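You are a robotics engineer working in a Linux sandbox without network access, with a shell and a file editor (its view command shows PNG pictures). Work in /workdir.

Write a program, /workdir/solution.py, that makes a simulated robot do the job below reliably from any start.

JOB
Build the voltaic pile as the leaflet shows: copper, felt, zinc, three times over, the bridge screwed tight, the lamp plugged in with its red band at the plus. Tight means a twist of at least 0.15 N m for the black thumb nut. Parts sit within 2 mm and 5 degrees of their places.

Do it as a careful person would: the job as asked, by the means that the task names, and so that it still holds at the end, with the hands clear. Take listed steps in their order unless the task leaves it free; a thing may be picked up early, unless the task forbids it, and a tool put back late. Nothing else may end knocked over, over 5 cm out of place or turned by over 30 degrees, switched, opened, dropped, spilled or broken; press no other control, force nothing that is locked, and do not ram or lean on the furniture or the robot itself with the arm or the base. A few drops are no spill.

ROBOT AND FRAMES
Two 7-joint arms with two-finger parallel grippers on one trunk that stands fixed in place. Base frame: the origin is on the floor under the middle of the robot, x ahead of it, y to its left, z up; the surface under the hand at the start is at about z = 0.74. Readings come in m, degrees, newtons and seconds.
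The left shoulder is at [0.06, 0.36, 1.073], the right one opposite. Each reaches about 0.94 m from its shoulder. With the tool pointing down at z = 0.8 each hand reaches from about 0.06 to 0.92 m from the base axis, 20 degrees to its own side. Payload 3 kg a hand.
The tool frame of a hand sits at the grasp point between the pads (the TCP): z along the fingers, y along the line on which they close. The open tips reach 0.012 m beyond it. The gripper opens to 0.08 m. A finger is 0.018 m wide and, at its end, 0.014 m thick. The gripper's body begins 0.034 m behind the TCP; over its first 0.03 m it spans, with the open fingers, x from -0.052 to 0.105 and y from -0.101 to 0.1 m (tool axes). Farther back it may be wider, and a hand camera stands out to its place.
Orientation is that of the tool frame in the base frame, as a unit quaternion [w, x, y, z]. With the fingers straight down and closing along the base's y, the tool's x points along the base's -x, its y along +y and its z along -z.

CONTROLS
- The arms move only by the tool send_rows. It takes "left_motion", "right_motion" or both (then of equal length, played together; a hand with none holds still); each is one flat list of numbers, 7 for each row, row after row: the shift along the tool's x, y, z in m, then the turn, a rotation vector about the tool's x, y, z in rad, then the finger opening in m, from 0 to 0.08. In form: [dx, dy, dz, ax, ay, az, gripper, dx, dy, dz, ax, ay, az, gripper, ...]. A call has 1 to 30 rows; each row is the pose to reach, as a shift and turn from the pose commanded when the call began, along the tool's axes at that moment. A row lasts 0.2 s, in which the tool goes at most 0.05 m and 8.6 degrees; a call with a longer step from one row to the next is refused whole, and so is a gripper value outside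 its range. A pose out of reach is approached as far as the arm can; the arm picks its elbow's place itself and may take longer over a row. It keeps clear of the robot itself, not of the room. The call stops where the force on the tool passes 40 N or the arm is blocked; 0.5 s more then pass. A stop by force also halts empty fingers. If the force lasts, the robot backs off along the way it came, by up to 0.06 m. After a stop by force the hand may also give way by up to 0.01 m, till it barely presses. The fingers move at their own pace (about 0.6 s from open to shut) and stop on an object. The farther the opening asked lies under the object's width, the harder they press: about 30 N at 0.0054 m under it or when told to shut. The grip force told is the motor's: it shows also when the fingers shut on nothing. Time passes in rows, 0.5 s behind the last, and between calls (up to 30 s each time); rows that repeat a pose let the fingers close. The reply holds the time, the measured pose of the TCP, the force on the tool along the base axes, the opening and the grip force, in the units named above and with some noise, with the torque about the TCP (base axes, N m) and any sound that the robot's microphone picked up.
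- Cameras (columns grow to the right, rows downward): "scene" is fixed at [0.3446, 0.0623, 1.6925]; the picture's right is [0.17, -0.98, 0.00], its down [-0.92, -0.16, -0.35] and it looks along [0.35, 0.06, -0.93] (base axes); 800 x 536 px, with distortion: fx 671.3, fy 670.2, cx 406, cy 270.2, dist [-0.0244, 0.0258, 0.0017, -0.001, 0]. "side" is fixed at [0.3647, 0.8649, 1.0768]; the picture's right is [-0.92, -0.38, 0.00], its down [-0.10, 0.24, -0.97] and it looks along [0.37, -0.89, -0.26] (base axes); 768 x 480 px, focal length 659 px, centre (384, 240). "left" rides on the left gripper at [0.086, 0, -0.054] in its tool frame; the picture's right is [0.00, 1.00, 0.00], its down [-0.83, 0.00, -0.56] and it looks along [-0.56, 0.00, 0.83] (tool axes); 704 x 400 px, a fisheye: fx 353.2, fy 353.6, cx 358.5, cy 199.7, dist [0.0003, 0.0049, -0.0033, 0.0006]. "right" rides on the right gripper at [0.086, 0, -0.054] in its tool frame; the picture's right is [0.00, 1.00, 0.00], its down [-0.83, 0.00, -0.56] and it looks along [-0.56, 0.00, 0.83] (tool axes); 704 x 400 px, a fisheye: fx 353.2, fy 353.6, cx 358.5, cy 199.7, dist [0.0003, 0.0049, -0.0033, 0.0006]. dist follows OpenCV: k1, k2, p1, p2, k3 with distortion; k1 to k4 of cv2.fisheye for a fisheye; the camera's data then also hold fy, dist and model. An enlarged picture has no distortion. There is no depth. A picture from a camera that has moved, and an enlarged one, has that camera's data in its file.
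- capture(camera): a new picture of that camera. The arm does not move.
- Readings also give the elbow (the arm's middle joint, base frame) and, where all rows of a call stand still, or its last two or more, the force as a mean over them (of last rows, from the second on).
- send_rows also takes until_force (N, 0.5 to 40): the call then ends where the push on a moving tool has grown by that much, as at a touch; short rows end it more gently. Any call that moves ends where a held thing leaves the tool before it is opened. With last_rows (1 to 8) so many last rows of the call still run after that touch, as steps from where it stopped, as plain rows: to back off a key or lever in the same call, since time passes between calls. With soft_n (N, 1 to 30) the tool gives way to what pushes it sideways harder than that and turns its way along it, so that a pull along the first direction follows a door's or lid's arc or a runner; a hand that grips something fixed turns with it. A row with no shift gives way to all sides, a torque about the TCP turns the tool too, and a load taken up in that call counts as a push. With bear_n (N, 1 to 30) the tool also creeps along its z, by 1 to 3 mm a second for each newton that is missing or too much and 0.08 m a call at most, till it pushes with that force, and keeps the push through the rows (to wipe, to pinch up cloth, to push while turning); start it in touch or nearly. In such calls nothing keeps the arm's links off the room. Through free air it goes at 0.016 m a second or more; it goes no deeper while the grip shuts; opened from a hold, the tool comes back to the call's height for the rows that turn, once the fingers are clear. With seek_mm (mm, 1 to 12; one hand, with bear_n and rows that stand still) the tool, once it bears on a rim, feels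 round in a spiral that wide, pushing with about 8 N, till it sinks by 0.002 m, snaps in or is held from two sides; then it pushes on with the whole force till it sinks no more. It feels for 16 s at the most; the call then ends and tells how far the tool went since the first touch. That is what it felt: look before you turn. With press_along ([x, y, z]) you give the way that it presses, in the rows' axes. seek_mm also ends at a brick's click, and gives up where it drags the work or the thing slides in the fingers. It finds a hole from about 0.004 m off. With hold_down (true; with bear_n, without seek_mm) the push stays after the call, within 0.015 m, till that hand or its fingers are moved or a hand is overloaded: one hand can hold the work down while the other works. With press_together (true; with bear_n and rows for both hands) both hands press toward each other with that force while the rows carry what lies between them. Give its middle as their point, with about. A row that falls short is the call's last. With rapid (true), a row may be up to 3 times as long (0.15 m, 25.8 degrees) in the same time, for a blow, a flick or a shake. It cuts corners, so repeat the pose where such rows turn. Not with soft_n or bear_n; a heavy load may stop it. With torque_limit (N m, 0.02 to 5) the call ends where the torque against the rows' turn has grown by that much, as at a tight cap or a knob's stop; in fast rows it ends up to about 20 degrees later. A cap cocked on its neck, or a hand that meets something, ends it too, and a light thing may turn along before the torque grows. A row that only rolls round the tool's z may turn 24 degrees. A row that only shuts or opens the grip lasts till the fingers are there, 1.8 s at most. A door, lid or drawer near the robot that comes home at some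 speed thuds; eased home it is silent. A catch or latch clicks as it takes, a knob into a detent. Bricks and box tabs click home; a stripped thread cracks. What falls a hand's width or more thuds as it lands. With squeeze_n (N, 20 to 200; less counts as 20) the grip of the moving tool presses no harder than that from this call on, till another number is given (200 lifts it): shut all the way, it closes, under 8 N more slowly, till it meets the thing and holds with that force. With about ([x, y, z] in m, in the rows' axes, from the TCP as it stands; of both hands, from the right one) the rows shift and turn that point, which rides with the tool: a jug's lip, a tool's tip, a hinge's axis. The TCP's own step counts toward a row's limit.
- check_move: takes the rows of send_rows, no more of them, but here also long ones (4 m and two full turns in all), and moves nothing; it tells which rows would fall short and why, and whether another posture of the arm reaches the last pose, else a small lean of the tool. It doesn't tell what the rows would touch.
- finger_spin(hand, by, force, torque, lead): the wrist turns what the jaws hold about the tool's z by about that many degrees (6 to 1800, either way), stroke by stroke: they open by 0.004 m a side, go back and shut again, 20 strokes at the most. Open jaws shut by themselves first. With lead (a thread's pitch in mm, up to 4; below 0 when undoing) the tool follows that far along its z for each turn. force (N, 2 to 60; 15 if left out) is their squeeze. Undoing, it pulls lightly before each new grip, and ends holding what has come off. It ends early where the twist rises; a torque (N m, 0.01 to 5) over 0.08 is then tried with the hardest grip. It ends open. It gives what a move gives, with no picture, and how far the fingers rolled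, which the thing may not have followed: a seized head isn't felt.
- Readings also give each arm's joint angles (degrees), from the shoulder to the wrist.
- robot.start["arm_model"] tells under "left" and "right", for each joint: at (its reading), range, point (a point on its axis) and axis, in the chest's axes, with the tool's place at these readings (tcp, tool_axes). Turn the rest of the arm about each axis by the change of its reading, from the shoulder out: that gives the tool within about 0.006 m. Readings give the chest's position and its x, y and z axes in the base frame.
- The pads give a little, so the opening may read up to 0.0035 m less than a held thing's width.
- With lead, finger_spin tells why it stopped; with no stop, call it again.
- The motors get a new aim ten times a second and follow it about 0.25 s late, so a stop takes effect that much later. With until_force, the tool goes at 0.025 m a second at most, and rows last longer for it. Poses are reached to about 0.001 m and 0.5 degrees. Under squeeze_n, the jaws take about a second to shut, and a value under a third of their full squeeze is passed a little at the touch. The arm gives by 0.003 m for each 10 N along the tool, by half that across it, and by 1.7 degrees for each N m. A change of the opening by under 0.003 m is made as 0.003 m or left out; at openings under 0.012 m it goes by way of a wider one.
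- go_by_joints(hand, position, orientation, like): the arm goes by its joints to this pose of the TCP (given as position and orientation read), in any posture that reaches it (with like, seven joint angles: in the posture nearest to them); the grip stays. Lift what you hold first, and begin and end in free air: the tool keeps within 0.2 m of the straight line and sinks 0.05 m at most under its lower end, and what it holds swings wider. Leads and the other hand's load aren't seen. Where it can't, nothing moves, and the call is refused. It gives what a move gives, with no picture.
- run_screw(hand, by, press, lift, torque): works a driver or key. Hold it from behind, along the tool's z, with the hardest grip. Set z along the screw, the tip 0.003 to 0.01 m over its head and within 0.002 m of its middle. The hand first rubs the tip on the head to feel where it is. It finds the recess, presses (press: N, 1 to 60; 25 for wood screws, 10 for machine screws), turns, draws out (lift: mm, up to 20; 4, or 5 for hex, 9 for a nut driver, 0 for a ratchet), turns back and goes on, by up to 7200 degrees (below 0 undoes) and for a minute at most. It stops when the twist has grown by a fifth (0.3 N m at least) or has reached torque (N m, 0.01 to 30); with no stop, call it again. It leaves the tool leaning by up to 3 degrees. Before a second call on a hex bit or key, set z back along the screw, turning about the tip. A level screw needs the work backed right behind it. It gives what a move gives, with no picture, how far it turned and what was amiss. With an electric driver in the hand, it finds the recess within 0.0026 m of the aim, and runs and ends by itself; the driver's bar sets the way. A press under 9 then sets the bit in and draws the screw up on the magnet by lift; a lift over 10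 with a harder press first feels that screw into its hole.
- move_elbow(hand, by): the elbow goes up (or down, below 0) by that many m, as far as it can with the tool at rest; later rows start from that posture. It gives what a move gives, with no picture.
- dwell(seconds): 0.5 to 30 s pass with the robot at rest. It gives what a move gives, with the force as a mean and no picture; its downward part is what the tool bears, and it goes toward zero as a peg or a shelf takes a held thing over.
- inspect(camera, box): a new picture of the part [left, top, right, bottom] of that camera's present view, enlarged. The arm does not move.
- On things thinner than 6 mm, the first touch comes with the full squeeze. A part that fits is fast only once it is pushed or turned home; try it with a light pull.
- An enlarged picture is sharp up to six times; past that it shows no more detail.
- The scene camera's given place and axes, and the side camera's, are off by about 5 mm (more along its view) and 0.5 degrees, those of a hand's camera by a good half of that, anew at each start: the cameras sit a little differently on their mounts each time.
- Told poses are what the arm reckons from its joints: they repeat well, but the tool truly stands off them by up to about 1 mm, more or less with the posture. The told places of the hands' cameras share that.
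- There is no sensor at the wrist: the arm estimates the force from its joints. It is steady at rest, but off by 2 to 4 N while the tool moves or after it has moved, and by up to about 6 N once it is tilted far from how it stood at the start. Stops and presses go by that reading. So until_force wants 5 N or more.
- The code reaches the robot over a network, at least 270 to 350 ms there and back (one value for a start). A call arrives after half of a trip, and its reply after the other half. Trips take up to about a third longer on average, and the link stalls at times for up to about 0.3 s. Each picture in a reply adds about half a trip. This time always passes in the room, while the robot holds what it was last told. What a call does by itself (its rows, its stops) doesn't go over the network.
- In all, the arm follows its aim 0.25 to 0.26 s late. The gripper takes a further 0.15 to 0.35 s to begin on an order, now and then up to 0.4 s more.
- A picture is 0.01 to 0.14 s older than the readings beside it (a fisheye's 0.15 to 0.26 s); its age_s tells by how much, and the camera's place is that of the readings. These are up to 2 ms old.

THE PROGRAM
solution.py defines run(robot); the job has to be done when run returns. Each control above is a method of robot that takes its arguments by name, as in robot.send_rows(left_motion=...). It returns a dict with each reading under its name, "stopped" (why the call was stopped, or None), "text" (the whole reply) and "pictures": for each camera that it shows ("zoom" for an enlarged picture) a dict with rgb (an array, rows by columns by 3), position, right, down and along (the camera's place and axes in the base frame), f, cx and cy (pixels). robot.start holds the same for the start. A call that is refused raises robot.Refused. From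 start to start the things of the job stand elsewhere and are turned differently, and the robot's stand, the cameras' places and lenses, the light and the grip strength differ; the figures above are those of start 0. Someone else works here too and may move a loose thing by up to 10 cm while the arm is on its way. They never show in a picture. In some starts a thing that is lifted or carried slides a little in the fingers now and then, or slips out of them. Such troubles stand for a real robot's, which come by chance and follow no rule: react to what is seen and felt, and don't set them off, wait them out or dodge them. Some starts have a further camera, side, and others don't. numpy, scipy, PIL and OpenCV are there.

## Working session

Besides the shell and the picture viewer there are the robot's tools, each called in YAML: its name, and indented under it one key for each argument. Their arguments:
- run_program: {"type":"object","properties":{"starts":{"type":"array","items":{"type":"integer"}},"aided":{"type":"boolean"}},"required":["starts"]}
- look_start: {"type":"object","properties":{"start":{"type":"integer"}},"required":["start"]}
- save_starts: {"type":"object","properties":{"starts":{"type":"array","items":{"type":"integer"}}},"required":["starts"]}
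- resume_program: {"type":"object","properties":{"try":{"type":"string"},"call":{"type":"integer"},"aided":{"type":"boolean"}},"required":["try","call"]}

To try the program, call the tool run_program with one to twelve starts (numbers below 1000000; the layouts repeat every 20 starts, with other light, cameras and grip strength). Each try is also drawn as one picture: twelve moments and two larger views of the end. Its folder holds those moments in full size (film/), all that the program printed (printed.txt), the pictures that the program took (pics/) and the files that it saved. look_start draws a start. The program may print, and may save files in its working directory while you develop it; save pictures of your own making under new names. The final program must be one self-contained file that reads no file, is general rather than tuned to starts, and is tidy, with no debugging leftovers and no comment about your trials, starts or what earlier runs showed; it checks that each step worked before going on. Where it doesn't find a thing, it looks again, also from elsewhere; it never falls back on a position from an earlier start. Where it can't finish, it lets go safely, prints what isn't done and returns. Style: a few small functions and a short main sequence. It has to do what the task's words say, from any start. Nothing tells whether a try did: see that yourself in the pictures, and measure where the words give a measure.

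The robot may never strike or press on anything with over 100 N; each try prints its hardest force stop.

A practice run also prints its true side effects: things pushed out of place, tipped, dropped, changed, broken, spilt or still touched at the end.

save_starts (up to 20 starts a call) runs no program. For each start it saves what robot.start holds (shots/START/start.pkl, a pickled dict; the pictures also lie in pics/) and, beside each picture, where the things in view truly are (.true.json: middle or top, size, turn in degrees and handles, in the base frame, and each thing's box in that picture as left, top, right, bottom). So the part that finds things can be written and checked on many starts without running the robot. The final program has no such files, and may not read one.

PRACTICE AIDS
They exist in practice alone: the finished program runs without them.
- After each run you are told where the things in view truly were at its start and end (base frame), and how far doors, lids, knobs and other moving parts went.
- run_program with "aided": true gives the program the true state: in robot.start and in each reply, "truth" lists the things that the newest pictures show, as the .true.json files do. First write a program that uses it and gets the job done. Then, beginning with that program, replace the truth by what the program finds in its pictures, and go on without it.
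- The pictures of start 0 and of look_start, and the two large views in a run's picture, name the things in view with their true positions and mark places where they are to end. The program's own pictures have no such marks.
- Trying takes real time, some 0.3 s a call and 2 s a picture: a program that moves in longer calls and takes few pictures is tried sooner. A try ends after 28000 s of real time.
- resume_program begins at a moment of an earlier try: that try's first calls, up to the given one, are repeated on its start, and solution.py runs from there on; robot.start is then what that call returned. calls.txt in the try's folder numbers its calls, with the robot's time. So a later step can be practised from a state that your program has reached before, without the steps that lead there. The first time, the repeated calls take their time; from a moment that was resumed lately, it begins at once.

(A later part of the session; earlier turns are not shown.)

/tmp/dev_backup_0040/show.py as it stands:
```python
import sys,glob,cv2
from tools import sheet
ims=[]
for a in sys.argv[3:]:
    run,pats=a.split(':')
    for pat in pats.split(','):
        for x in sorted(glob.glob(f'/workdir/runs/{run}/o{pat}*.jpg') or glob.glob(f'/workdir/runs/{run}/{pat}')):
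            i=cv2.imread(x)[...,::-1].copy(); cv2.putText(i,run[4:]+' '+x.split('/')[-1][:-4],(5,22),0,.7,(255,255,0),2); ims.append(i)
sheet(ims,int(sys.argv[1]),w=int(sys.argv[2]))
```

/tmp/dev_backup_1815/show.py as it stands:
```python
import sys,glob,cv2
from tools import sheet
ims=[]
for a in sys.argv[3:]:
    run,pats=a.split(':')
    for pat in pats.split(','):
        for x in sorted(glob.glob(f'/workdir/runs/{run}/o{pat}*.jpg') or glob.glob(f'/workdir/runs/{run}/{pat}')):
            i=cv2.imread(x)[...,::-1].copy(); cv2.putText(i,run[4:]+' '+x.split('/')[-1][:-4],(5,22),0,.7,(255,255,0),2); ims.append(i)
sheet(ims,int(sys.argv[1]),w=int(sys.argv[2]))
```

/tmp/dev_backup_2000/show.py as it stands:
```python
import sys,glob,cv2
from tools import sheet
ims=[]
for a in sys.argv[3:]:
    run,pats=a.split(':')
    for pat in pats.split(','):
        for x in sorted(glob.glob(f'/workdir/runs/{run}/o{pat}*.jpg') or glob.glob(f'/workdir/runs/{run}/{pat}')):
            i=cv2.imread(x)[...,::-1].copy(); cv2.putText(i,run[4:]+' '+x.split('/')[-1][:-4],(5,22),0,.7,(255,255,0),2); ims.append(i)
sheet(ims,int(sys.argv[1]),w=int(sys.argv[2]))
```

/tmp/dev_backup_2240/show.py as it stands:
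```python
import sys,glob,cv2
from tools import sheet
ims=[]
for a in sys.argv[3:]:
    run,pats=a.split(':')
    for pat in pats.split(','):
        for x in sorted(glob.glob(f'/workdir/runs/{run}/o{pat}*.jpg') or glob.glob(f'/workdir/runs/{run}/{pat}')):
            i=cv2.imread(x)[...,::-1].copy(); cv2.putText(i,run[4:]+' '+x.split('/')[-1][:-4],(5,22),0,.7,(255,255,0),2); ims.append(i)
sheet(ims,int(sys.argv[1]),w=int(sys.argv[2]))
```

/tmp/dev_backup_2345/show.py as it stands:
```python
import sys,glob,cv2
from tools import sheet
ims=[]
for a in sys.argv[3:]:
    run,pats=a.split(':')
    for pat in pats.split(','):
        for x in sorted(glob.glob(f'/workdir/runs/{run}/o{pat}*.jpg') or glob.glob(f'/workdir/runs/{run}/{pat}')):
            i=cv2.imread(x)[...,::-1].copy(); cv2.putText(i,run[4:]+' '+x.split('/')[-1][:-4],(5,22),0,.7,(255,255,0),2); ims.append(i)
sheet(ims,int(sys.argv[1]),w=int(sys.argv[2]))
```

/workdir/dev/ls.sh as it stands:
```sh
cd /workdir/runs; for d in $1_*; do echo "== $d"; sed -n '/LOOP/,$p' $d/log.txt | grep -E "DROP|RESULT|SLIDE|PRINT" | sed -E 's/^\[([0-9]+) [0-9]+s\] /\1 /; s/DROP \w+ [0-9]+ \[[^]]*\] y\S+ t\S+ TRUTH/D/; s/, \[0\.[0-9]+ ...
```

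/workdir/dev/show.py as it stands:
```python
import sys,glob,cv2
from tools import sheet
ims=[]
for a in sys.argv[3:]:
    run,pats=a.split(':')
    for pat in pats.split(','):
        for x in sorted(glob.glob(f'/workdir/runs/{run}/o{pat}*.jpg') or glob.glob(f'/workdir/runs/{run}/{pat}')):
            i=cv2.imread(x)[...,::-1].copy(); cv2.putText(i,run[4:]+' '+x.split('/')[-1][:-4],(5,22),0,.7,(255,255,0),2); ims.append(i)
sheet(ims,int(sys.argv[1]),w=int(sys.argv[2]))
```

```bash
cd /workdir; bash dev/ls.sh 060 | grep -v "SLIDE way" | cut -c1-130 | sed -n '168,260p'; awk -F'[][ ]' '$2>=1689 && $2<=1750' runs/060_start1/log.txt | cut -c1-170
```

```text
   345 2 ok tries 4 calls 75
   425 0 ok tries 2 calls 26
432 D ([0.479, 0.102, 0.747], -100.0, 180)
   506 1 ok tries 4 calls 74
534 D ([0.482, -0.046, 0.747], -149.0, 180)
   608 3 ok tries 4 calls 74
638 D ([0.735, 0.029, 0.753], 145.0, 90)
   671 5 ok tries 2 calls 33
679 D ([0.618, 0.08, 0.747], -43.0, 180)
   751 6 ok tries 4 calls 72
871 D ([0.62, 0.077, 0.747], -17.0, 180)
   947 12 ok tries 4 calls 76
954 D ([0.429, 0.054, 0.747], -68.0, 180)
   1009 13 ok tries 3 calls 55
1016 D ([0.55, 0.127, 0.747], -30.0, 180)
   1108 14 ok tries 4 calls 92
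   1132 SLIDE0 [739.9 34.5 752.5] y-124.8 t90.0 TRUTH ([0.735, 0.029, 0.753], 145.0, 90)
   1142 SLIDE1 TRUTH ([0.717, 0.039, 0.753], 156.0, 90)
   1182 SLIDE0 [720.8 46. 752.5] y-113.8 t90.0 TRUTH ([0.717, 0.039, 0.753], 156.0, 90)
   1192 SLIDE1 TRUTH ([0.697, 0.032, 0.747], 78.0, 180)
   1353 0 ok tries 5 calls 85
1360 D ([0.747, 0.125, 0.778], -147.0, 90)
   1369 SLIDE0 [753.3 118.2 777.9] y57.5 t90.0 TRUTH ([0.747, 0.125, 0.778], -147.0, 90)
   1369 PRINT Step 13: no hand can get at the plug where it lies.
   1382 SLIDE0 [753.1 118.1 777.9] y50.4 t90.0 TRUTH ([0.747, 0.125, 0.778], -147.0, 90)
   1382 PRINT Step 13: no hand can get at the plug where it lies.
   1389 SLIDE0 [752.8 118. 778.4] y72.6 t90.2 TRUTH ([0.747, 0.125, 0.778], -147.0, 90)
   1389 PRINT Step 13: no hand can get at the plug where it lies.
   1396 SLIDE0 [752.9 118. 778. ] y83.1 t90.1 TRUTH ([0.747, 0.125, 0.778], -147.0, 90)
   1396 PRINT Step 13: no hand can get at the plug where it lies.
   1409 SLIDE0 [753.1 117.9 778. ] y72.5 t90.0 TRUTH ([0.747, 0.125, 0.778], -147.0, 90)
   1409 PRINT Step 13: no hand can get at the plug where it lies.
   1421 SLIDE0 [753.1 118.2 778. ] y61.7 t90.0 TRUTH ([0.747, 0.125, 0.778], -147.0, 90)
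   1421 PRINT Step 13: no hand can get at the plug where it lies.
   1434 SLIDE0 [753.1 118.2 778. ] y56.8 t90.0 TRUTH ([0.747, 0.125, 0.778], -147.0, 90)
   1434 PRINT Step 13: no hand can get at the plug where it lies.
   1446 SLIDE0 [753.4 118.1 778. ] y64.2 t90.0 TRUTH ([0.747, 0.125, 0.778], -147.0, 90)
   1446 PRINT Step 13: no hand can get at the plug where it lies.
   1457 SLIDE0 [752.9 118.2 778. ] y58.3 t90.0 TRUTH ([0.747, 0.125, 0.778], -147.0, 90)
   1457 PRINT Step 13: no hand can get at the plug where it lies.
   1469 SLIDE0 [753. 118. 777.9] y54.9 t90.0 TRUTH ([0.747, 0.125, 0.778], -147.0, 90)
   1469 PRINT Step 13: no hand can get at the plug where it lies.
   1481 SLIDE0 [753. 118.1 777.9] y58.8 t90.0 TRUTH ([0.747, 0.125, 0.778], -147.0, 90)
   1481 PRINT Step 13: no hand can get at the plug where it lies.
   1493 SLIDE0 [753.1 117.8 777.9] y59.5 t90.0 TRUTH ([0.747, 0.125, 0.778], -147.0, 90)
   1493 PRINT Step 13: no hand can get at the plug where it lies.
   1506 SLIDE0 [753.1 117.9 777.9] y61.5 t90.0 TRUTH ([0.747, 0.125, 0.778], -147.0, 90)
   1506 PRINT Step 13: no hand can get at the plug where it lies.
   1506 1 FAIL tries 13 calls 146
11 plain
[1689 4969s] DROP plug 0 [581.4 -72.  833.6] y-5.9 t169.9 TRUTH ([0.424, -0.092, 0.75], -156.0, 90, [0.74, 0.761])
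[1690 4972s] L do<travel [581.  -71.8 852.9] F [-1.7, -0.2, 0.4] o 49.4 0.1     E168
[1691 4976s] L do<travel [ 381.4  439.9 1000.7] F [-2.7, 0.1, -0.4] o 49.4 0.0     E460
[1692 4978s] R do<lift_elbow [ 380.1 -379.3  999.7] F [-0.7, -1.6, -0.8] o 30.7 0.2 {'by': 0.3}    E-420
[1693 4981s] R do<travel [609.5 -55.8 939.2] F [0.2, -2.2, -2.9] o 79.9 0.2     E-236
[1695 4984s] R do<travel [ 570.2 -126.   939.3] F [1.2, -0.7, -1.3] o 79.9 0.1     E-271
[1697 4984s]   fit scan plug [416.8 -97.5 750.4] y25.6 t90.0 q0.82 p0.91 d [ 0.   0.1 -0.  -0.   0.  -0.2]
[1698 4996s] R do<travel [420.4 -78.2 855.4] F [-1.6, -2.0, -0.5] o 29.5 0.0     E-223
[1699 4998s] R do<travel [420.2 -79.  825.6] F [-2.6, -1.4, -1.2] o 29.5 0.2     E-210
[1700 4998s]   fit pick_up plug [416.2 -97.1 750.4] y25.3 t90.0 q0.84 p1.00 d [-0.6  0.4  0.   0.  -0.  -0.3]
[1701 5006s] R do<close_on [419.6 -78.  791. ] F [-2.5, -0.7, 1.6] o 29.5 0.0 {'until_force': 15}    E-193
[1702 5009s] R do<close_on [419.5 -78.6 766. ] F [-2.6, -1.5, 1.1] o 29.5 0.2 {'until_force': 8}    E-182
[1703 5010s] R do<grip [419.6 -78.7 766. ] F [-2.6, -1.6, 1.2] o 21.1 27.1     E-182
[1704 5013s] R do<close_on [419.4 -78.3 785.5] F [-2.1, 0.1, -2.1] o 21.1 26.7     E-191
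[1705 5013s]   fit check_load plug [417.4 -96.6 769.3] y24.7 t90.0 q0.77 p1.00 d [ 1.4  0.2 -0.6 -1.5 -0.7 -0.6]
[1705 5013s]   fit check_load plug [417.2 -96.6 769.3] y25.3 t90.0 q0.69 p1.00 d [-0.1  0.  -0.  -0.  -0.  -0. ]
[1705 5013s] STOP plug table [ 416.3 -166.   767.3] y60.8 t136.6
[1705 5013s] STOP plug table [ 416.3 -166.   767.3] y60.8 t136.6
[1706 5016s] R do<travel [419.1 -79.  867.5] F [-0.6, 0.2, -2.6] o 21.1 27.3     E-230
[1707 5020s] R do<travel [ 416.  -165.4  867.3] F [-1.5, -0.1, -2.4] o 21.1 27.1     E-252
[1708 5022s] R do<travel [ 417.1 -166.3  816.1] F [0.0, -0.9, -2.5] o 21.1 27.1     E-232
[1709 5022s]   fit check_load plug [ 401.5 -173.8  799. ] y-29.9 t89.6 q0.76 p0.99 d [ 0.2  1.1 -0.4 -3.9  2.1  0.1]
[1709 5022s]   fit check_load plug [ 401.8 -173.3  798.8] y-30.0 t89.7 q0.79 p0.99 d [ 0.3  0.5 -0.2 -0.   0.  -0. ]
[1709 5022s] STOP plug table [ 415.5 -168.3  768.7] y60.7 t141.0
[1710 5024s] R do<travel [ 415.1 -168.1  817.5] F [0.0, -1.9, -1.5] o 21.1 27.3     E-243
[1711 5024s]   fit check_load plug [ 400.4 -174.1  799.5] y-30.0 t90.5 q0.74 p0.97 d [ 0.3  0.1  0.2  3.9 -1.9 -0.3]
[1711 5024s]   fit check_load plug [ 400.2 -174.4  798.9] y-29.8 t90.3 q0.65 p0.96 d [-0.1 -0.3 -0.6  0.  -0.  -0. ]
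[1711 5024s] STOP plug table [ 415.8 -167.2  767.6] y60.9 t136.7
[1712 5027s] R do<travel [ 415.9 -167.3  816.6] F [-1.4, -2.2, -1.6] o 21.1 27.0     E-233
[1713 5027s]   fit check_load plug [ 400.8 -174.6  799.3] y-30.1 t89.6 q0.82 p1.00 d [ 0.1  0.1 -0.3 -0.8  0.4 -0.1]
[1713 5027s]   fit check_load plug [ 400.8 -174.5  799.3] y-30.0 t89.6 q0.81 p0.99 d [ 0.   0.1  0.  -0.   0.   0. ]
[1714 5030s] R do<travel [ 415.5 -167.5  779.4] F [-1.6, -1.6, -1.5] o 21.1 27.2     E-220
[1715 5034s] R do<lay_down [ 415.7 -167.4  767.2] F [-0.5, -2.3, -0.8] o 21.1 27.0 {'until_force': 6}    E-216
[1716 5036s] R do<grip [ 415.7 -167.3  766.7] F [-1.8, -1.9, -0.6] o 31.2 0.1     E-216
[1717 5038s] R do<travel [ 417.5 -167.   825.8] F [0.2, -1.3, -1.9] o 31.2 0.1     E-233
[1718 5038s]   fit pick_up plug [ 400.7 -174.4  750.4] y-29.9 t90.0 q0.95 p1.00 d [ 0.2  0.1 -0.  -0.   0.   0.2]
[1719 5046s] R do<close_on [ 418.1 -166.1  791. ] F [-0.1, -0.6, 0.3] o 31.2 0.1 {'until_force': 15}    E-221
[1720 5049s] R do<close_on [ 418.1 -165.9  765.9] F [-1.5, -1.4, -0.3] o 31.2 0.1 {'until_force': 8}    E-213
[1721 5050s] R do<grip [ 418.2 -165.9  766. ] F [-1.5, -1.4, -0.1] o 21.1 27.2     E-213
[1722 5053s] R do<close_on [ 418.1 -165.6  785.6] F [1.9, -1.7, -4.2] o 21.1 26.8     E-220
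[1723 5053s]   fit check_load plug [ 401.6 -175.   768.9] y-30.8 t90.1 q0.72 p1.00 d [ 1.  -0.9 -1.1 -1.6  1.  -1. ]
[1723 5053s]   fit check_load plug [ 401.5 -175.   769.3] y-29.9 t90.0 q0.65 p1.00 d [-0.1 -0.   0.4 -0.   0.  -0. ]
[1723 5053s] STOP plug table [ 416.5 -165.3  767.9] y61.1 t136.8
[1723 5053s] STOP plug table [ 416.5 -165.3  767.9] y61.1 t136.8
[1724 5057s] R do<travel [ 416.5 -165.8  816.8] F [-1.3, -2.6, -0.8] o 21.1 27.1     E-235
[1725 5057s]   fit check_load plug [ 400.4 -174.8  799.1] y-29.8 t89.9 q0.79 p1.00 d [ 0.   0.1 -0.4 -0.6 -0.   0.3]
[1725 5057s]   fit check_load plug [ 400.4 -174.7  799.3] y-30.1 t90.2 q0.80 p1.00 d [ 0.   0.1  0.2 -0.   0.   0. ]
[1726 5060s] R do<travel [ 416.7 -166.   780. ] F [-0.2, 0.1, -1.7] o 21.1 26.6     E-222
[1727 5064s] R do<lay_down [ 416.9 -165.4  767. ] F [-0.3, -1.2, -2.5] o 21.1 27.3 {'until_force': 6}    E-218
[1728 5066s] R do<grip [ 416.9 -165.5  767. ] F [-0.5, -0.2, -1.3] o 31.2 0.0     E-218
[1729 5068s] R do<travel [ 417.9 -165.9  826.2] F [0.4, -1.2, -2.0] o 31.2 0.0     E-235
[1730 5068s]   fit pick_up plug [ 400.3 -173.9  750.4] y-29.1 t90.0 q0.95 p1.00 d [-0.6  0.4 -0.  -0.   0.   1. ]
[1731 5076s] R do<close_on [ 417.8 -166.2  791.7] F [0.4, -2.2, -0.5] o 31.2 0.1 {'until_force': 15}    E-220
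[1732 5079s] R do<close_on [ 417.4 -165.7  765.4] F [-0.7, -3.5, -1.1] o 31.2 0.1 {'until_force': 8}    E-211
[1733 5080s] R do<grip [ 417.4 -165.6  765.4] F [0.3, -1.4, -0.8] o 21.1 27.2     E-210
[1734 5083s] R do<close_on [ 417.7 -165.4  785.4] F [-0.3, -0.9, -3.9] o 21.1 26.9     E-217
[1735 5083s]   fit check_load plug [ 401.2 -174.5  769.1] y-30.3 t90.1 q0.72 p1.00 d [ 0.8 -0.8 -1.3 -1.8  1.1 -1.2]
[1735 5083s]   fit check_load plug [ 401.2 -174.4  769. ] y-29.1 t90.0 q0.60 p1.00 d [-0.1  0.1 -0.1  0.  -0.  -0. ]
[1735 5083s] STOP plug table [ 416.6 -165.9  767.5] y61.0 t136.6
[1735 5083s] STOP plug table [ 416.6 -165.9  767.5] y61.0 t136.6
[1736 5087s] R do<travel [ 416.  -166.1  816. ] F [-0.8, -2.5, -4.2] o 21.1 26.9     E-233
[1737 5087s]   fit check_load plug [ 399.9 -174.6  799.1] y-30.0 t90.2 q0.78 p1.00 d [-0.   0.1  0.  -0.1  0.3 -0.2]
[1737 5087s]   fit check_load plug [ 400.  -174.6  799. ] y-29.9 t90.0 q0.78 p1.00 d [ 0.  -0.  -0.1 -0.   0.  -0. ]
[1738 5090s] R do<travel [ 416.9 -166.4  779.4] F [-2.4, -0.8, -1.1] o 21.1 27.1     E-220
[1739 5094s] R do<lay_down [ 416.9 -165.8  766.6] F [-0.8, -3.2, -0.7] o 21.1 27.2 {'until_force': 6}    E-216
[1740 5096s] R do<grip [ 416.8 -165.8  766.6] F [-0.6, -3.1, -2.0] o 31.2 0.0     E-216
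[1741 5098s] R do<travel [ 418.1 -166.6  825.8] F [-2.0, -2.3, -3.1] o 31.2 0.1     E-234
[1742 5098s]   fit pick_up plug [ 401.  -174.6  750.4] y-29.7 t90.0 q0.95 p1.00 d [ 0.2 -0.2 -0.   0.   0.   0. ]
[1743 5106s] R do<close_on [ 418.2 -166.4  790.5] F [-0.5, -2.0, 1.3] o 31.2 0.0 {'until_force': 15}    E-222
[1744 5108s] R do<close_on [ 418.7 -166.4  766.6] F [-0.1, -2.6, -0.6] o 31.2 0.1 {'until_force': 8}    E-215
[1745 5110s] R do<grip [ 418.7 -166.4  766.6] F [-0.1, -2.7, -0.6] o 21.4 27.0     E-215
[1746 5113s] R do<close_on [ 418.4 -166.5  786.6] F [0.0, -2.1, -3.5] o 21.4 26.9     E-221
[1747 5113s]   fit check_load plug [ 401.8 -175.5  768.8] y-31.3 t89.8 q0.71 p1.00 d [ 0.9 -0.7 -1.7 -2.3  1.1 -1.5]
[1747 5113s]   fit check_load plug [ 401.6 -175.6  769.6] y-29.8 t90.0 q0.51 p1.00 d [-0.2 -0.1  0.8 -0.   0.  -0. ]
[1747 5113s] STOP plug table [ 416.5 -165.9  769.1] y61.2 t137.8
[1747 5113s] STOP plug table [ 416.5 -165.9  769.1] y61.2 t137.8
[1748 5116s] R do<travel [ 416.6 -166.   818. ] F [-0.5, -0.7, -2.2] o 21.4 27.4     E-237
[1749 5116s]   fit check_load plug [ 400.7 -174.3  799.6] y-30.1 t89.9 q0.80 p1.00 d [ 0.2  0.4  0.1  0.3 -0.1 -0.3]
[1749 5116s]   fit check_load plug [ 400.7 -174.4  799.5] y-29.9 t89.9 q0.77 p1.00 d [-0.1 -0.  -0.1  0.  -0.  -0. ]
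[1750 5119s] R do<travel [ 416.3 -165.4  781.1] F [-0.4, -1.8, -1.3] o 21.4 26.4     E-222
```

```bash
cd /workdir; awk -F'[][ ]' '$2>=3020 && $2<=3110' runs/060_start13/log.txt | grep -E "STOP|fit pick|PRINT|grip|fit scan plug" | uniq | cut -c1-150 | head -50; echo; awk -F'[][ ]' '$2>=1492 && $2<=1570' runs/060_start18/log.txt | grep -E "fit|PRINT|travel" | cut -c1-150 | head -50
```

```text
[3023 8888s]   fit scan plug [ 580.2 -109.8  750.4] y-132.4 t90.0 q0.80 p0.97 d [-0.   0.  -0.  -0.   0.   0.1]
[3026 8905s]   fit pick_up plug [ 580.4 -110.1  750.4] y-132.5 t90.0 q0.83 p0.88 d [ 0.1 -0.3 -0.   0.  -0.  -0.1]
[3029 8920s] R do<grip [ 572.8 -118.   760.5] F [1.1, 0.0, 0.4] o 35.3 27.1     E-247
[3031 8922s] STOP plug table [471.2 240.2 762.6] y120.1 t179.9
[3038 8940s] R do<grip [470.5 239.1 760.4] F [-0.6, -1.0, -0.2] o 45.4 0.0     E-125
[3044 8954s]   fit pick_up plug [464.4 248.5 750.4] y-60.5 t90.0 q0.95 p1.00 d [-0.4 -1.  -0.1 -0.   0.  -0.4]
[3047 8966s] L do<grip [473.7 233.6 756.5] F [-0.8, 3.3, 4.9] o 35.6 27.1     E279
[3049 8969s] STOP plug holder [ 630.  -235.9  786. ] y-88.8 t139.8
[3061 8992s] L do<grip [ 628.9 -236.5  785.8] F [0.2, 3.9, -3.0] o 45.5 0.0     E189
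[3068 9006s]   fit pick_up plug [ 628.6 -241.8  765.4] y-87.8 t0.0 q0.90 p0.94 d [-0.5  2.   0.6  0.  -0.  -0.2]
[3071 9020s] R do<grip [ 628.9 -243.4  783.9] F [0.0, -0.5, 1.2] o 35.4 27.8     E-303
[3073 9023s] STOP plug holder [ 629.6 -245.5  787.9] y92.3 t169.8
[3080 9036s] R do<grip [ 629.4 -243.7  786.2] F [-0.5, -1.1, 0.8] o 45.4 0.2     E-301
[3082 9038s]   fit pick_up plug [ 629.3 -242.1  765.4] y-88.2 t0.0 q0.88 p0.94 d [ 0.4 -0.   1.3  0.  -0.   0.4]
[3085 9050s] R do<grip [ 629.6 -243.3  784.6] F [-1.0, 0.2, 1.5] o 35.4 27.4     E-303
[3087 9053s] STOP plug holder [ 629.1 -243.3  787.4] y91.4 t169.8
[3094 9066s] R do<grip [ 630.1 -242.8  786.2] F [0.2, -0.4, 1.3] o 45.4 0.1     E-300
[3096 9068s]   fit pick_up plug [ 629.5 -241.7  765.4] y-88.8 t0.0 q0.87 p0.93 d [ 0.1  0.2  1.2  0.  -0.  -0.1]
[3099 9080s] R do<grip [ 629.7 -243.2  783.5] F [0.2, -1.4, 1.1] o 35.4 27.5     E-303
[3101 9083s] STOP plug holder [ 629.7 -243.5  786.6] y91.3 t169.8
[3108 9096s] R do<grip [ 629.4 -243.6  786. ] F [-0.8, -0.5, 3.1] o 45.4 0.1     E-301
[3110 9098s]   fit pick_up plug [ 629.1 -242.1  765.4] y-88.8 t0.0 q0.85 p0.93 d [ 0.  -0.3  1.1  0.  -0.  -0.2]

[1493 4245s] R do<travel [ 675.9 -166.9  938.5] F [0.2, -0.5, 1.9] o 80.1 0.1     E-274
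[1495 4245s]   fit scan plug [637.6 -94.4 748. ] y94.6 t0.0 q0.23 p0.77 d [  0.4   4.1 -12.   -0.    0.   -0.1]
[1496 4253s] R do<travel [ 749.3 -134.4  940.8] F [0.3, -0.4, 3.4] o 80.1 0.1     E-259
[1498 4253s]   fit scan plug [650.9 -97.1 758. ] y12.1 t90.0 q0.22 p0.76 d [  7.5   0.7  -7.5  -1.2 -90.2 -11.1]
[1499 4262s] R do<travel [ 571.4 -126.9  939. ] F [0.8, -0.1, 2.2] o 80.1 0.2     E-276
[1501 4262s]   fit scan plug [642.3 -92.2 740. ] y94.7 t0.0 q0.28 p0.79 d [ 0.1 -0.2  0.  -0.  -0.   1.1]
[1502 4272s] R do<travel [ 764.3 -317.9  939.8] F [0.6, 0.6, 2.5] o 80.1 0.1     E-330
[1504 4276s] R do<travel [ 574.  -317.3  938.3] F [0.8, -1.3, 3.7] o 80.1 0.0     E-332
[1506 4280s] R do<travel [708.5  28.4 941.1] F [-0.9, -0.7, 3.8] o 80.1 0.1     E-210
[1508 4289s] R do<travel [566.9  62.3 938.3] F [1.7, -2.0, 2.2] o 80.1 0.1     E-195
[1510 4300s] R do<travel [ 379.5 -380.2  999.5] F [0.3, 0.0, 2.4] o 80.1 0.0     E-415
[1511 4304s] L do<travel [751.5 215.8 940.2] F [-0.2, 1.9, 1.9] o 80.1 0.0     E331
[1513 4307s] L do<travel [573.5 210.5 938.1] F [1.6, 1.5, 2.7] o 80.1 0.1     E349
[1515 4311s] L do<travel [765.1 401.8 939.2] F [1.5, 1.1, 1.3] o 80.1 0.1     E396
[1517 4314s] L do<travel [574.4 403.2 938.2] F [1.7, 2.3, 2.0] o 80.1 0.1     E396
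[1519 4318s] L do<travel [380.8 440.2 999.8] F [1.2, 1.2, -0.2] o 80.1 0.1     E311
[1521 4322s] R do<travel [ 650.8 -194.2  939. ] F [0.1, 0.8, 1.7] o 80.1 0.0     E-295
[1523 4322s]   fit scan plug [635.2 -71.9 758.4] y97.1 t90.0 q0.25 p0.80 d [-2.  21.9 10.4 89.6  9.   2.1]
[1524 4332s] R do<travel [ 794.7 -199.1  941.6] F [-0.1, -0.4, 1.7] o 80.1 0.2     E-283
[1526 4336s] R do<travel [642.3 -18.4 939. ] F [0.9, -0.8, 1.3] o 80.1 0.0     E-227
[1528 4336s]   fit scan plug [637.5 -93.5 760. ] y95.4 t0.0 q0.67 p0.98 d [ 0.   0.1  0.  -0.   0.  -0.1]
[1529 4358s] R do<travel [638.1 -93.3 854.4] F [-0.7, 0.0, 3.2] o 44.0 0.1     E-299
[1530 4360s] R do<travel [637.1 -93.8 839.3] F [-0.7, -0.2, 4.2] o 44.0 0.0     E-298
[1531 4360s]   fit pick_up plug [ 639.5 -101.   760. ] y95.0 t0.0 q0.19 p0.75 d [ 2.  -7.4 -0.   0.  -0.  -0.4]
[1531 4360s] PRINT Step 13: the plug is no longer where it was.
[1532 4366s] R do<travel [637.  -93.7 853.5] F [0.8, -0.7, 2.7] o 44.0 0.0     E-299
[1533 4370s] R do<travel [668.4 -79.4 939.5] F [1.2, 1.1, 2.0] o 80.1 0.1     E-253
[1535 4370s]   fit scan plug [637.8 -94.1 748. ] y95.7 t0.0 q0.61 p0.98 d [-0.  -0.1  0.   0.  -0.   0.2]
[1536 4393s] R do<travel [ 381.7 -381.3 1000.6] F [-0.2, -0.1, 2.5] o 80.1 0.0     E-381
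[1537 4398s] L do<travel [637.9 -92.8 850.2] F [1.8, 1.5, 1.8] o 44.0 0.1     E230
[1538 4399s] L do<travel [637.7 -94.5 830.9] F [0.7, 1.3, 1.5] o 44.0 0.1     E226
[1539 4399s]   fit pick_up plug [ 636.7 -115.5  750.4] y95.4 t90.0 q0.23 p0.84 d [ -1.1 -21.4   2.4 -89.6  -8.7  -0.3]
[1539 4399s] PRINT Step 13: the plug is no longer where it was.
[1540 4406s] L do<travel [637.5 -94.4 851.2] F [1.7, 0.7, 3.1] o 44.0 0.2     E229
[1542 4412s] L do<travel [ 378.5  438.5 1000.8] F [2.6, 1.6, 0.8] o 44.0 0.0     E341
[1543 4416s] R do<travel [669.5 -81.  940.4] F [0.6, 0.8, 2.9] o 80.1 0.0     E-255
[1545 4416s]   fit scan plug [637.2 -94.5 760. ] y95.7 t0.0 q0.61 p0.98 d [-0.5 -0.3 12.   0.  -0.   0.3]
[1546 4438s] R do<travel [637.3 -93.4 854.5] F [0.3, -1.5, 4.3] o 44.0 0.1     E-304
[1547 4440s] R do<travel [637.3 -95.  839.6] F [0.3, -1.1, 2.8] o 44.0 0.1     E-302
[1548 4440s]   fit pick_up plug [649.8 -93.6 758. ] y-170.5 t90.0 q0.17 p0.77 d [ 12.5   1.   -2.  -12.  -89.9 -20.9]
[1548 4440s] PRINT Step 13: the plug is no longer where it was.
[1549 4446s] R do<travel [637.2 -95.  853.8] F [0.8, -0.4, 2.7] o 44.0 0.0     E-303
[1550 4450s] R do<travel [667.7 -79.7 939.2] F [-0.6, -0.3, 2.2] o 80.1 0.1     E-255
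[1552 4450s]   fit scan plug [649.6 -92.7 760.2] y-51.5 t94.3 q0.62 p1.00 d [ 11.8   1.7  12.2  11.5 -93.6  -2.4]
[1553 4471s] R do<travel [ 379.6 -379.7  997. ] F [-0.3, -1.1, 1.7] o 80.1 0.2     E-383
[1554 4476s] L do<travel [637.2 -95.4 856.5] F [1.4, 1.8, 0.9] o 29.9 0.1     E211
[1555 4477s] L do<travel [636.9 -94.6 844.1] F [1.7, 0.8, 0.8] o 29.9 0.0     E210
[1556 4477s]   fit pick_up plug [647.7 -79.4 783.5] y-160.1 t90.0 q0.14 p0.62 d [-1.9 13.4 23.3 -3.3  4.   1. ]
[1556 4477s] PRINT Step 13: the plug is no longer where it was.
[1557 4482s] L do<travel [636.9 -94.9 854.9] F [1.3, 1.9, 0.8] o 29.9 0.1     E211
```

```bash
cd /workdir/dev; python3 show.py 4 380 060_start18:1[45][09]?_*plug,15[123]?_*plug 060_start9:136?_*plug,13[78]?_*plug
```

```text
(no output)
```

View /workdir/v/a.png

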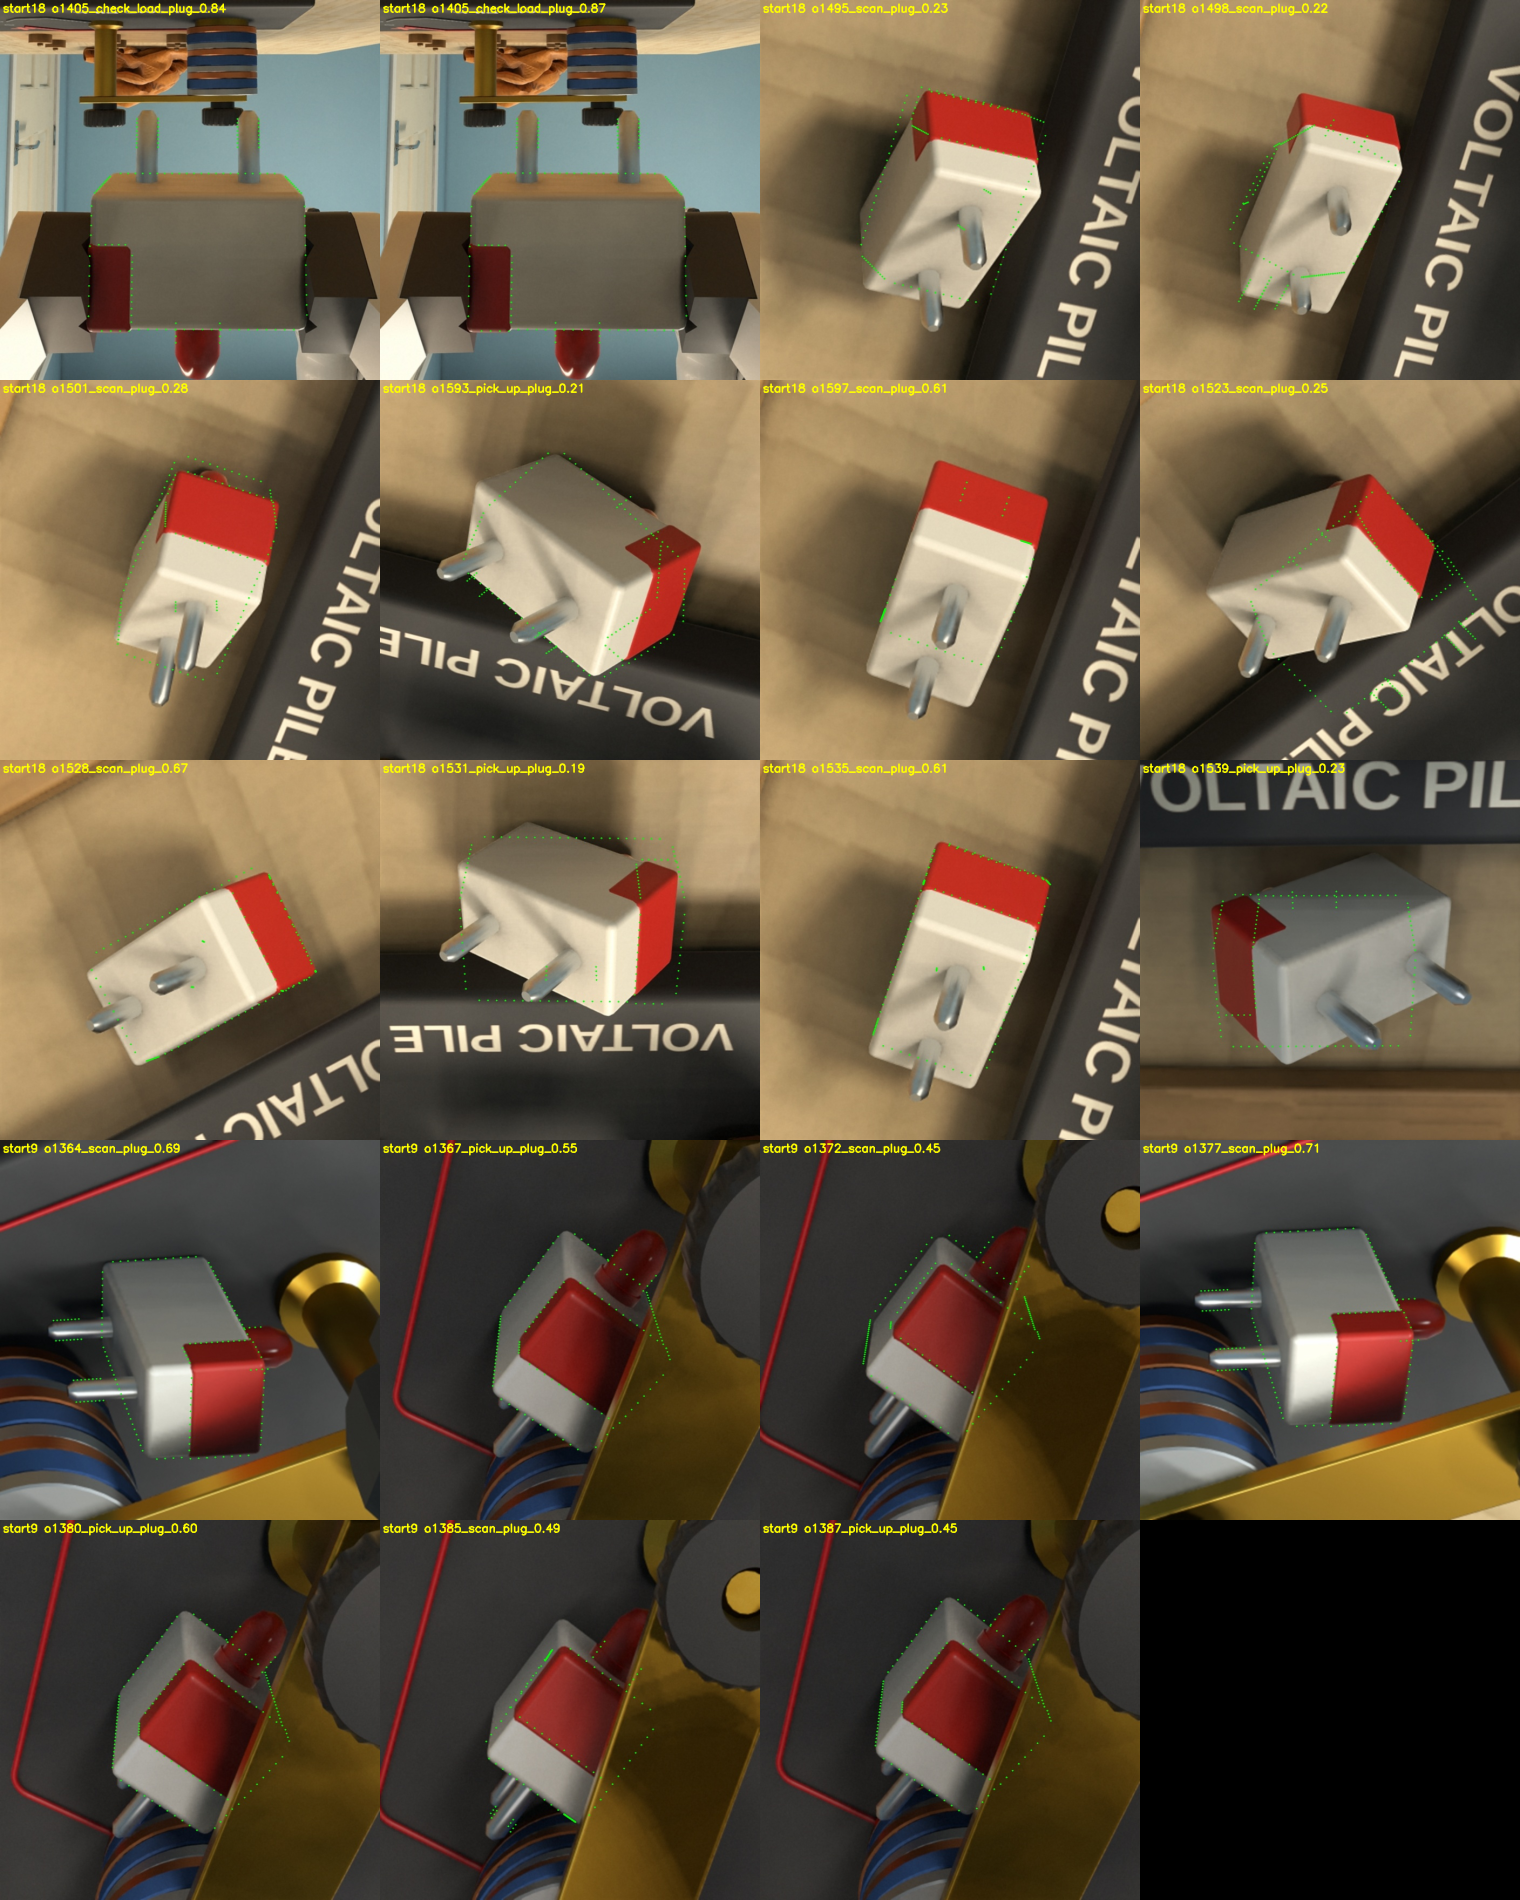

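```bash
cd /workdir; awk -F'[][ ]' '$2>=618 && $2<=876' runs/060_start1/log.txt | grep -E "STOP|fit pick|PRINT|grip|fit scan nut|close_on.*(touch|force)[^']*$|DROP|SLIDE|lay_down" | uniq | cut -c1-175 | head -90
```

```text
[618 1490s] DROP nut 5 [501.7 136.  859. ] y113.3 t160.3 TRUTH ([0.529, 0.077, 0.747], -146.0, 180, [0.74, 0.754])
[622 1498s]   fit scan nut [528.6  77.7 754. ] y-8.0 t180.0 q0.82 p0.93 d [ 0.   0.1  0.  -0.  -0.  -0. ]
[623 1498s]   fit scan nut [463.3 147.1 772.5] y150.4 t90.0 q0.29 p0.99 d [ 0.8  0.  12.  -0.  -0.  -0.3]
[627 1525s]   fit pick_up nut [530.9  76.2 754. ] y-8.0 t180.0 q0.80 p0.89 d [ 2.3 -1.5  0.   0.   0.  -0. ]
[630 1535s] R do<grip [530.4  74.5 756.4] F [0.3, 0.9, 0.2] o 24.5 26.7     E-192
[632 1538s] STOP nut table [469.   28.6 756.5] y90.0 t170.0
[638 1552s] R do<lay_down [469.   28.7 756.6] F [0.0, 1.8, -0.1] o 24.5 27.0 {'until_force': 6} stopped in row 14 (right hand): the force on the tool changed by as much as was
[639 1553s] R do<grip [469.1  28.7 756.6] F [0.1, 1.9, -0.2] o 34.6 0.0     E-213
[644 1562s]   fit pick_up nut [471.   29.4 762. ] y90.0 t180.0 q0.65 p0.95 d [ 0.7 -0.1  8.  -0.   0.   0. ]
[646 1570s]   fit pick_up nut [470.9  29.4 762. ] y90.0 t180.0 q0.68 p0.95 d [-0. -0. -0. -0.  0.  0.]
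[648 1581s] R do<close_on [469.2  36.2 764.8] F [-3.5, 0.6, 1.3] o 34.6 0.0 {'until_force': 8} stopped in row 7 (right hand): the force on the tool changed by as much as was a
[649 1583s] PRINT Step 11: the hand met something on its way to the nut.
[653 1589s]   fit scan nut [470.9  29.7 754. ] y-2.8 t180.0 q0.77 p0.98 d [ -0.1   0.   14.   37.1 176.1  -0. ]
[656 1601s]   fit pick_up nut [470.5  29.3 759. ] y-2.8 t179.7 q0.45 p0.98 d [-0.5 -0.4  5.   0.1  0.3 -0. ]
[658 1609s]   fit pick_up nut [471.2  29.1 743.2] y-0.0 t2.2 q0.51 p0.98 d [  0.8  -0.2 -15.8   9.  177.4  -1.1]
[664 1625s]   fit pick_up nut [470.4  29.5 754. ] y2.8 t180.0 q0.70 p0.87 d [  -0.8    0.5   10.9   -9.6 -177.6    1.1]
[670 1641s]   fit pick_up nut [470.6  29.3 759.5] y6.0 t176.8 q0.44 p0.96 d [ 0.1 -0.3  5.4  2.2 -2.3  0.2]
[672 1641s] SLIDE0 [470.6  29.3 759.5] y-3.0 t176.8 TRUTH ([0.469, 0.03, 0.747], -123.0, 180, [0.74, 0.754])
[672 1641s] SLIDE way [-10.   -17.32   0.  ] cost 0.0 [470.8  29.5 772.2] y90.0 t180.0
[678 1663s] R do<grip [470.5  29.8 831.6] F [-0.4, -0.1, -0.1] o 0.0 19.7     E-252
[684 1675s] SLIDE1 TRUTH ([0.462, 0.018, 0.747], -123.0, 180, [0.74, 0.754])
[688 1681s]   fit scan nut [464.5  17.6 754. ] y-5.0 t180.0 q0.74 p0.98 d [ -0.    0.   14.   -2.6 180.   -0. ]
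[689 1681s]   fit scan nut [521.1 102.9 760. ] y-4.6 t0.0 q0.18 p0.91 d [-4.9 -8.6 20.  -0.   0.   0. ]
[692 1700s]   fit pick_up nut [463.7  17.6 740. ] y-4.1 t0.0 q0.64 p0.96 d [  -0.8    0.   -14.   -15.8 -179.3    0.1]
[698 1715s]   fit pick_up nut [463.9  17.4 754. ] y1.3 t180.0 q0.71 p0.89 d [  0.2  -0.2  14.   15.3 179.3  -0. ]
[704 1732s]   fit pick_up nut [463.6  17.7 754. ] y-4.7 t180.0 q0.62 p0.97 d [-0.3  0.2 -0.  -0.   0.  -0. ]
[707 1745s] R do<grip [459.2  21.4 755.9] F [-4.6, 1.2, 1.2] o 24.5 26.4     E-165
[709 1748s] STOP nut table [464.5  34.4 758.4] y-30.7 t146.7
[720 1773s] R do<lay_down [464.9  33.2 760. ] F [-2.2, -0.5, 1.1] o 24.5 27.0 {'until_force': 6} stopped in row 15 (right hand): the force on the tool changed by as much as wa
[721 1775s] R do<grip [464.9  33.2 760. ] F [-2.1, -0.6, 0.4] o 34.6 0.0     E-79
[731 1796s]   fit pick_up nut [463.7  35.8 752.5] y-30.9 t90.0 q0.74 p1.00 d [ 0.7  1.5  0.   0.   0.  -0.7]
[734 1806s] L do<grip [477.8  27.6 756.3] F [-2.8, 0.0, -0.7] o 24.5 27.2     E222
[736 1809s] STOP nut table [468.5  30.8 756. ] y180.0 t150.1
[748 1835s] L do<lay_down [470.2  29.  758. ] F [-2.9, 0.2, -1.3] o 24.5 27.2 {'until_force': 6}    E281
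[749 1836s] L do<grip [470.1  29.  758. ] F [-3.0, 0.3, -1.2] o 34.3 0.1     E281
[757 1855s]   fit pick_up nut [471.2  28.3 740. ] y-179.8 t0.0 q0.72 p0.84 d [ 1.2 -1.2  0.  -0.  -0.   0. ]
[760 1866s] R do<grip [470.9  28.3 755.3] F [0.1, 1.8, -1.5] o 24.5 27.1     E-184
[762 1868s] STOP nut seat [512.8 171.8 825.6] y90.8 t179.8
[768 1885s] R do<grip [607.1 -93.9 818.5] F [1.1, -1.1, -1.0] o 38.4 0.2     E-210
[770 1885s] DROP nut 6 [607.1 -93.9 818.7] y3.4 t160.2 TRUTH ([0.518, -0.074, 0.753], -102.0, 149, [0.739, 0.767])
[774 1890s]   fit scan nut [516.2 -75.  758.2] y3.6 t149.5 q0.54 p0.82 d [ 0.6 -0.2  2.3 -0.1  0.3 -0. ]
[779 1912s]   fit pick_up nut [514.  -73.8 758.5] y4.7 t148.5 q0.68 p0.91 d [-2.2  1.2  0.3  0.  -0.9 -0.6]
[782 1921s] L do<grip [517.6 -72.9 761.9] F [-2.7, -0.8, 0.0] o 24.5 27.6     E250
[784 1924s] STOP nut table [475.7  21.3 758.1] y-59.9 t140.1
[794 1946s] L do<lay_down [474.9  20.8 757.7] F [-3.1, 1.3, 3.9] o 24.5 27.5 {'until_force': 6}    E127
[795 1948s] L do<grip [474.9  20.8 756. ] F [-2.8, 0.5, -0.3] o 34.6 0.0     E126
[804 1966s]   fit pick_up nut [479.4  22.4 752.5] y120.0 t90.0 q0.67 p0.98 d [ 5.1  0.3  0.1 -0.  -0.   0.1]
[806 1971s]   fit pick_up nut [479.2  22.1 752.4] y-60.3 t90.0 q0.75 p0.98 d [-0.2 -0.3 -0.1 -0.  -0.  -0.3]
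[808 1977s] R do<close_on [471.8  36.4 768.1] F [-1.6, 0.5, -2.3] o 33.4 0.0 {'until_force': 8} stopped in row 5 (right hand): the force on the tool changed by as much as was 
[809 1979s] PRINT Step 11: the hand met something on its way to the nut.
[813 1985s]   fit scan nut [479.5  22.  752.5] y119.6 t90.0 q0.68 p0.94 d [ 0.   0.   0.  -0.  -0.   0.6]
[814 1985s]   fit scan nut [463.3 138.4 772.7] y-118.4 t90.0 q0.16 p0.93 d [-0.1 -7.8 12.2  0.  -0.  -4.1]
[815 1985s]   fit scan nut [521.3 103.7 760.2] y-7.1 t0.0 q0.20 p0.91 d [-2.5 -4.1 12.2 -0.   0.   0. ]
[818 2004s]   fit pick_up nut [479.3  22.2 752.5] y119.9 t90.0 q0.72 p0.96 d [-0.2  0.2 -0.  -0.  -0.   0.3]
[820 2012s] R do<close_on [470.9  36.3 767.4] F [-1.6, -0.6, 0.0] o 33.1 0.0 {'until_force': 8} stopped in row 6 (right hand): the force on the tool changed by as much as was 
[821 2014s] PRINT Step 11: the hand met something on its way to the nut.
[825 2020s]   fit scan nut [477.8  21.2 752.5] y119.3 t90.0 q0.69 p0.93 d [-0.   0.   0.  -0.  -0.  -0.1]
[828 2035s]   fit pick_up nut [476.7  20.7 753.7] y119.7 t90.4 q0.62 p0.85 d [-1.1 -0.5  1.2 -0.2 -0.5  0.2]
[831 2045s] R do<grip [472.9  26.9 762.4] F [-1.5, 1.3, -3.1] o 14.4 26.7     E-211
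[833 2047s] STOP nut table [469.6  31.3 762. ] y150.0 t172.8
[839 2064s] R do<lay_down [467.7  32.7 762.2] F [-1.3, -1.2, 0.5] o 14.2 26.6 {'until_force': 6} stopped in row 14 (right hand): the force on the tool changed by as much as wa
[840 2066s] R do<grip [467.8  32.6 762.2] F [-1.1, -1.2, 0.5] o 24.2 0.0     E-236
[849 2084s]   fit pick_up nut [474.7  38.8 752.5] y-30.0 t90.0 q0.72 p1.00 d [ 0.4  0.6 -0.   0.  -0.   0.1]
[852 2095s] L do<grip [466.5  24.5 756.1] F [-3.2, 0.8, 1.3] o 24.7 27.2     E177
[854 2098s] STOP nut table [468.7  29.4 755.9] y-180.0 t150.0
[863 2118s] L do<lay_down [469.2  29.1 757.6] F [-3.1, -0.5, 0.2] o 24.7 27.5 {'until_force': 6}    E311
[864 2119s] L do<grip [469.3  29.1 757.6] F [-3.2, -0.5, 0.4] o 34.6 0.1     E311
[871 2137s]   fit pick_up nut [472.3  28.5 740. ] y179.8 t0.0 q0.74 p0.82 d [ 2.4 -1.1  0.  -0.   0.   0. ]
[874 2147s] R do<grip [472.7  28.6 755.7] F [0.0, -0.5, -1.3] o 24.7 27.5     E-215
[876 2149s] STOP nut seat [512.7 171.7 826.5] y90.8 t179.8
```

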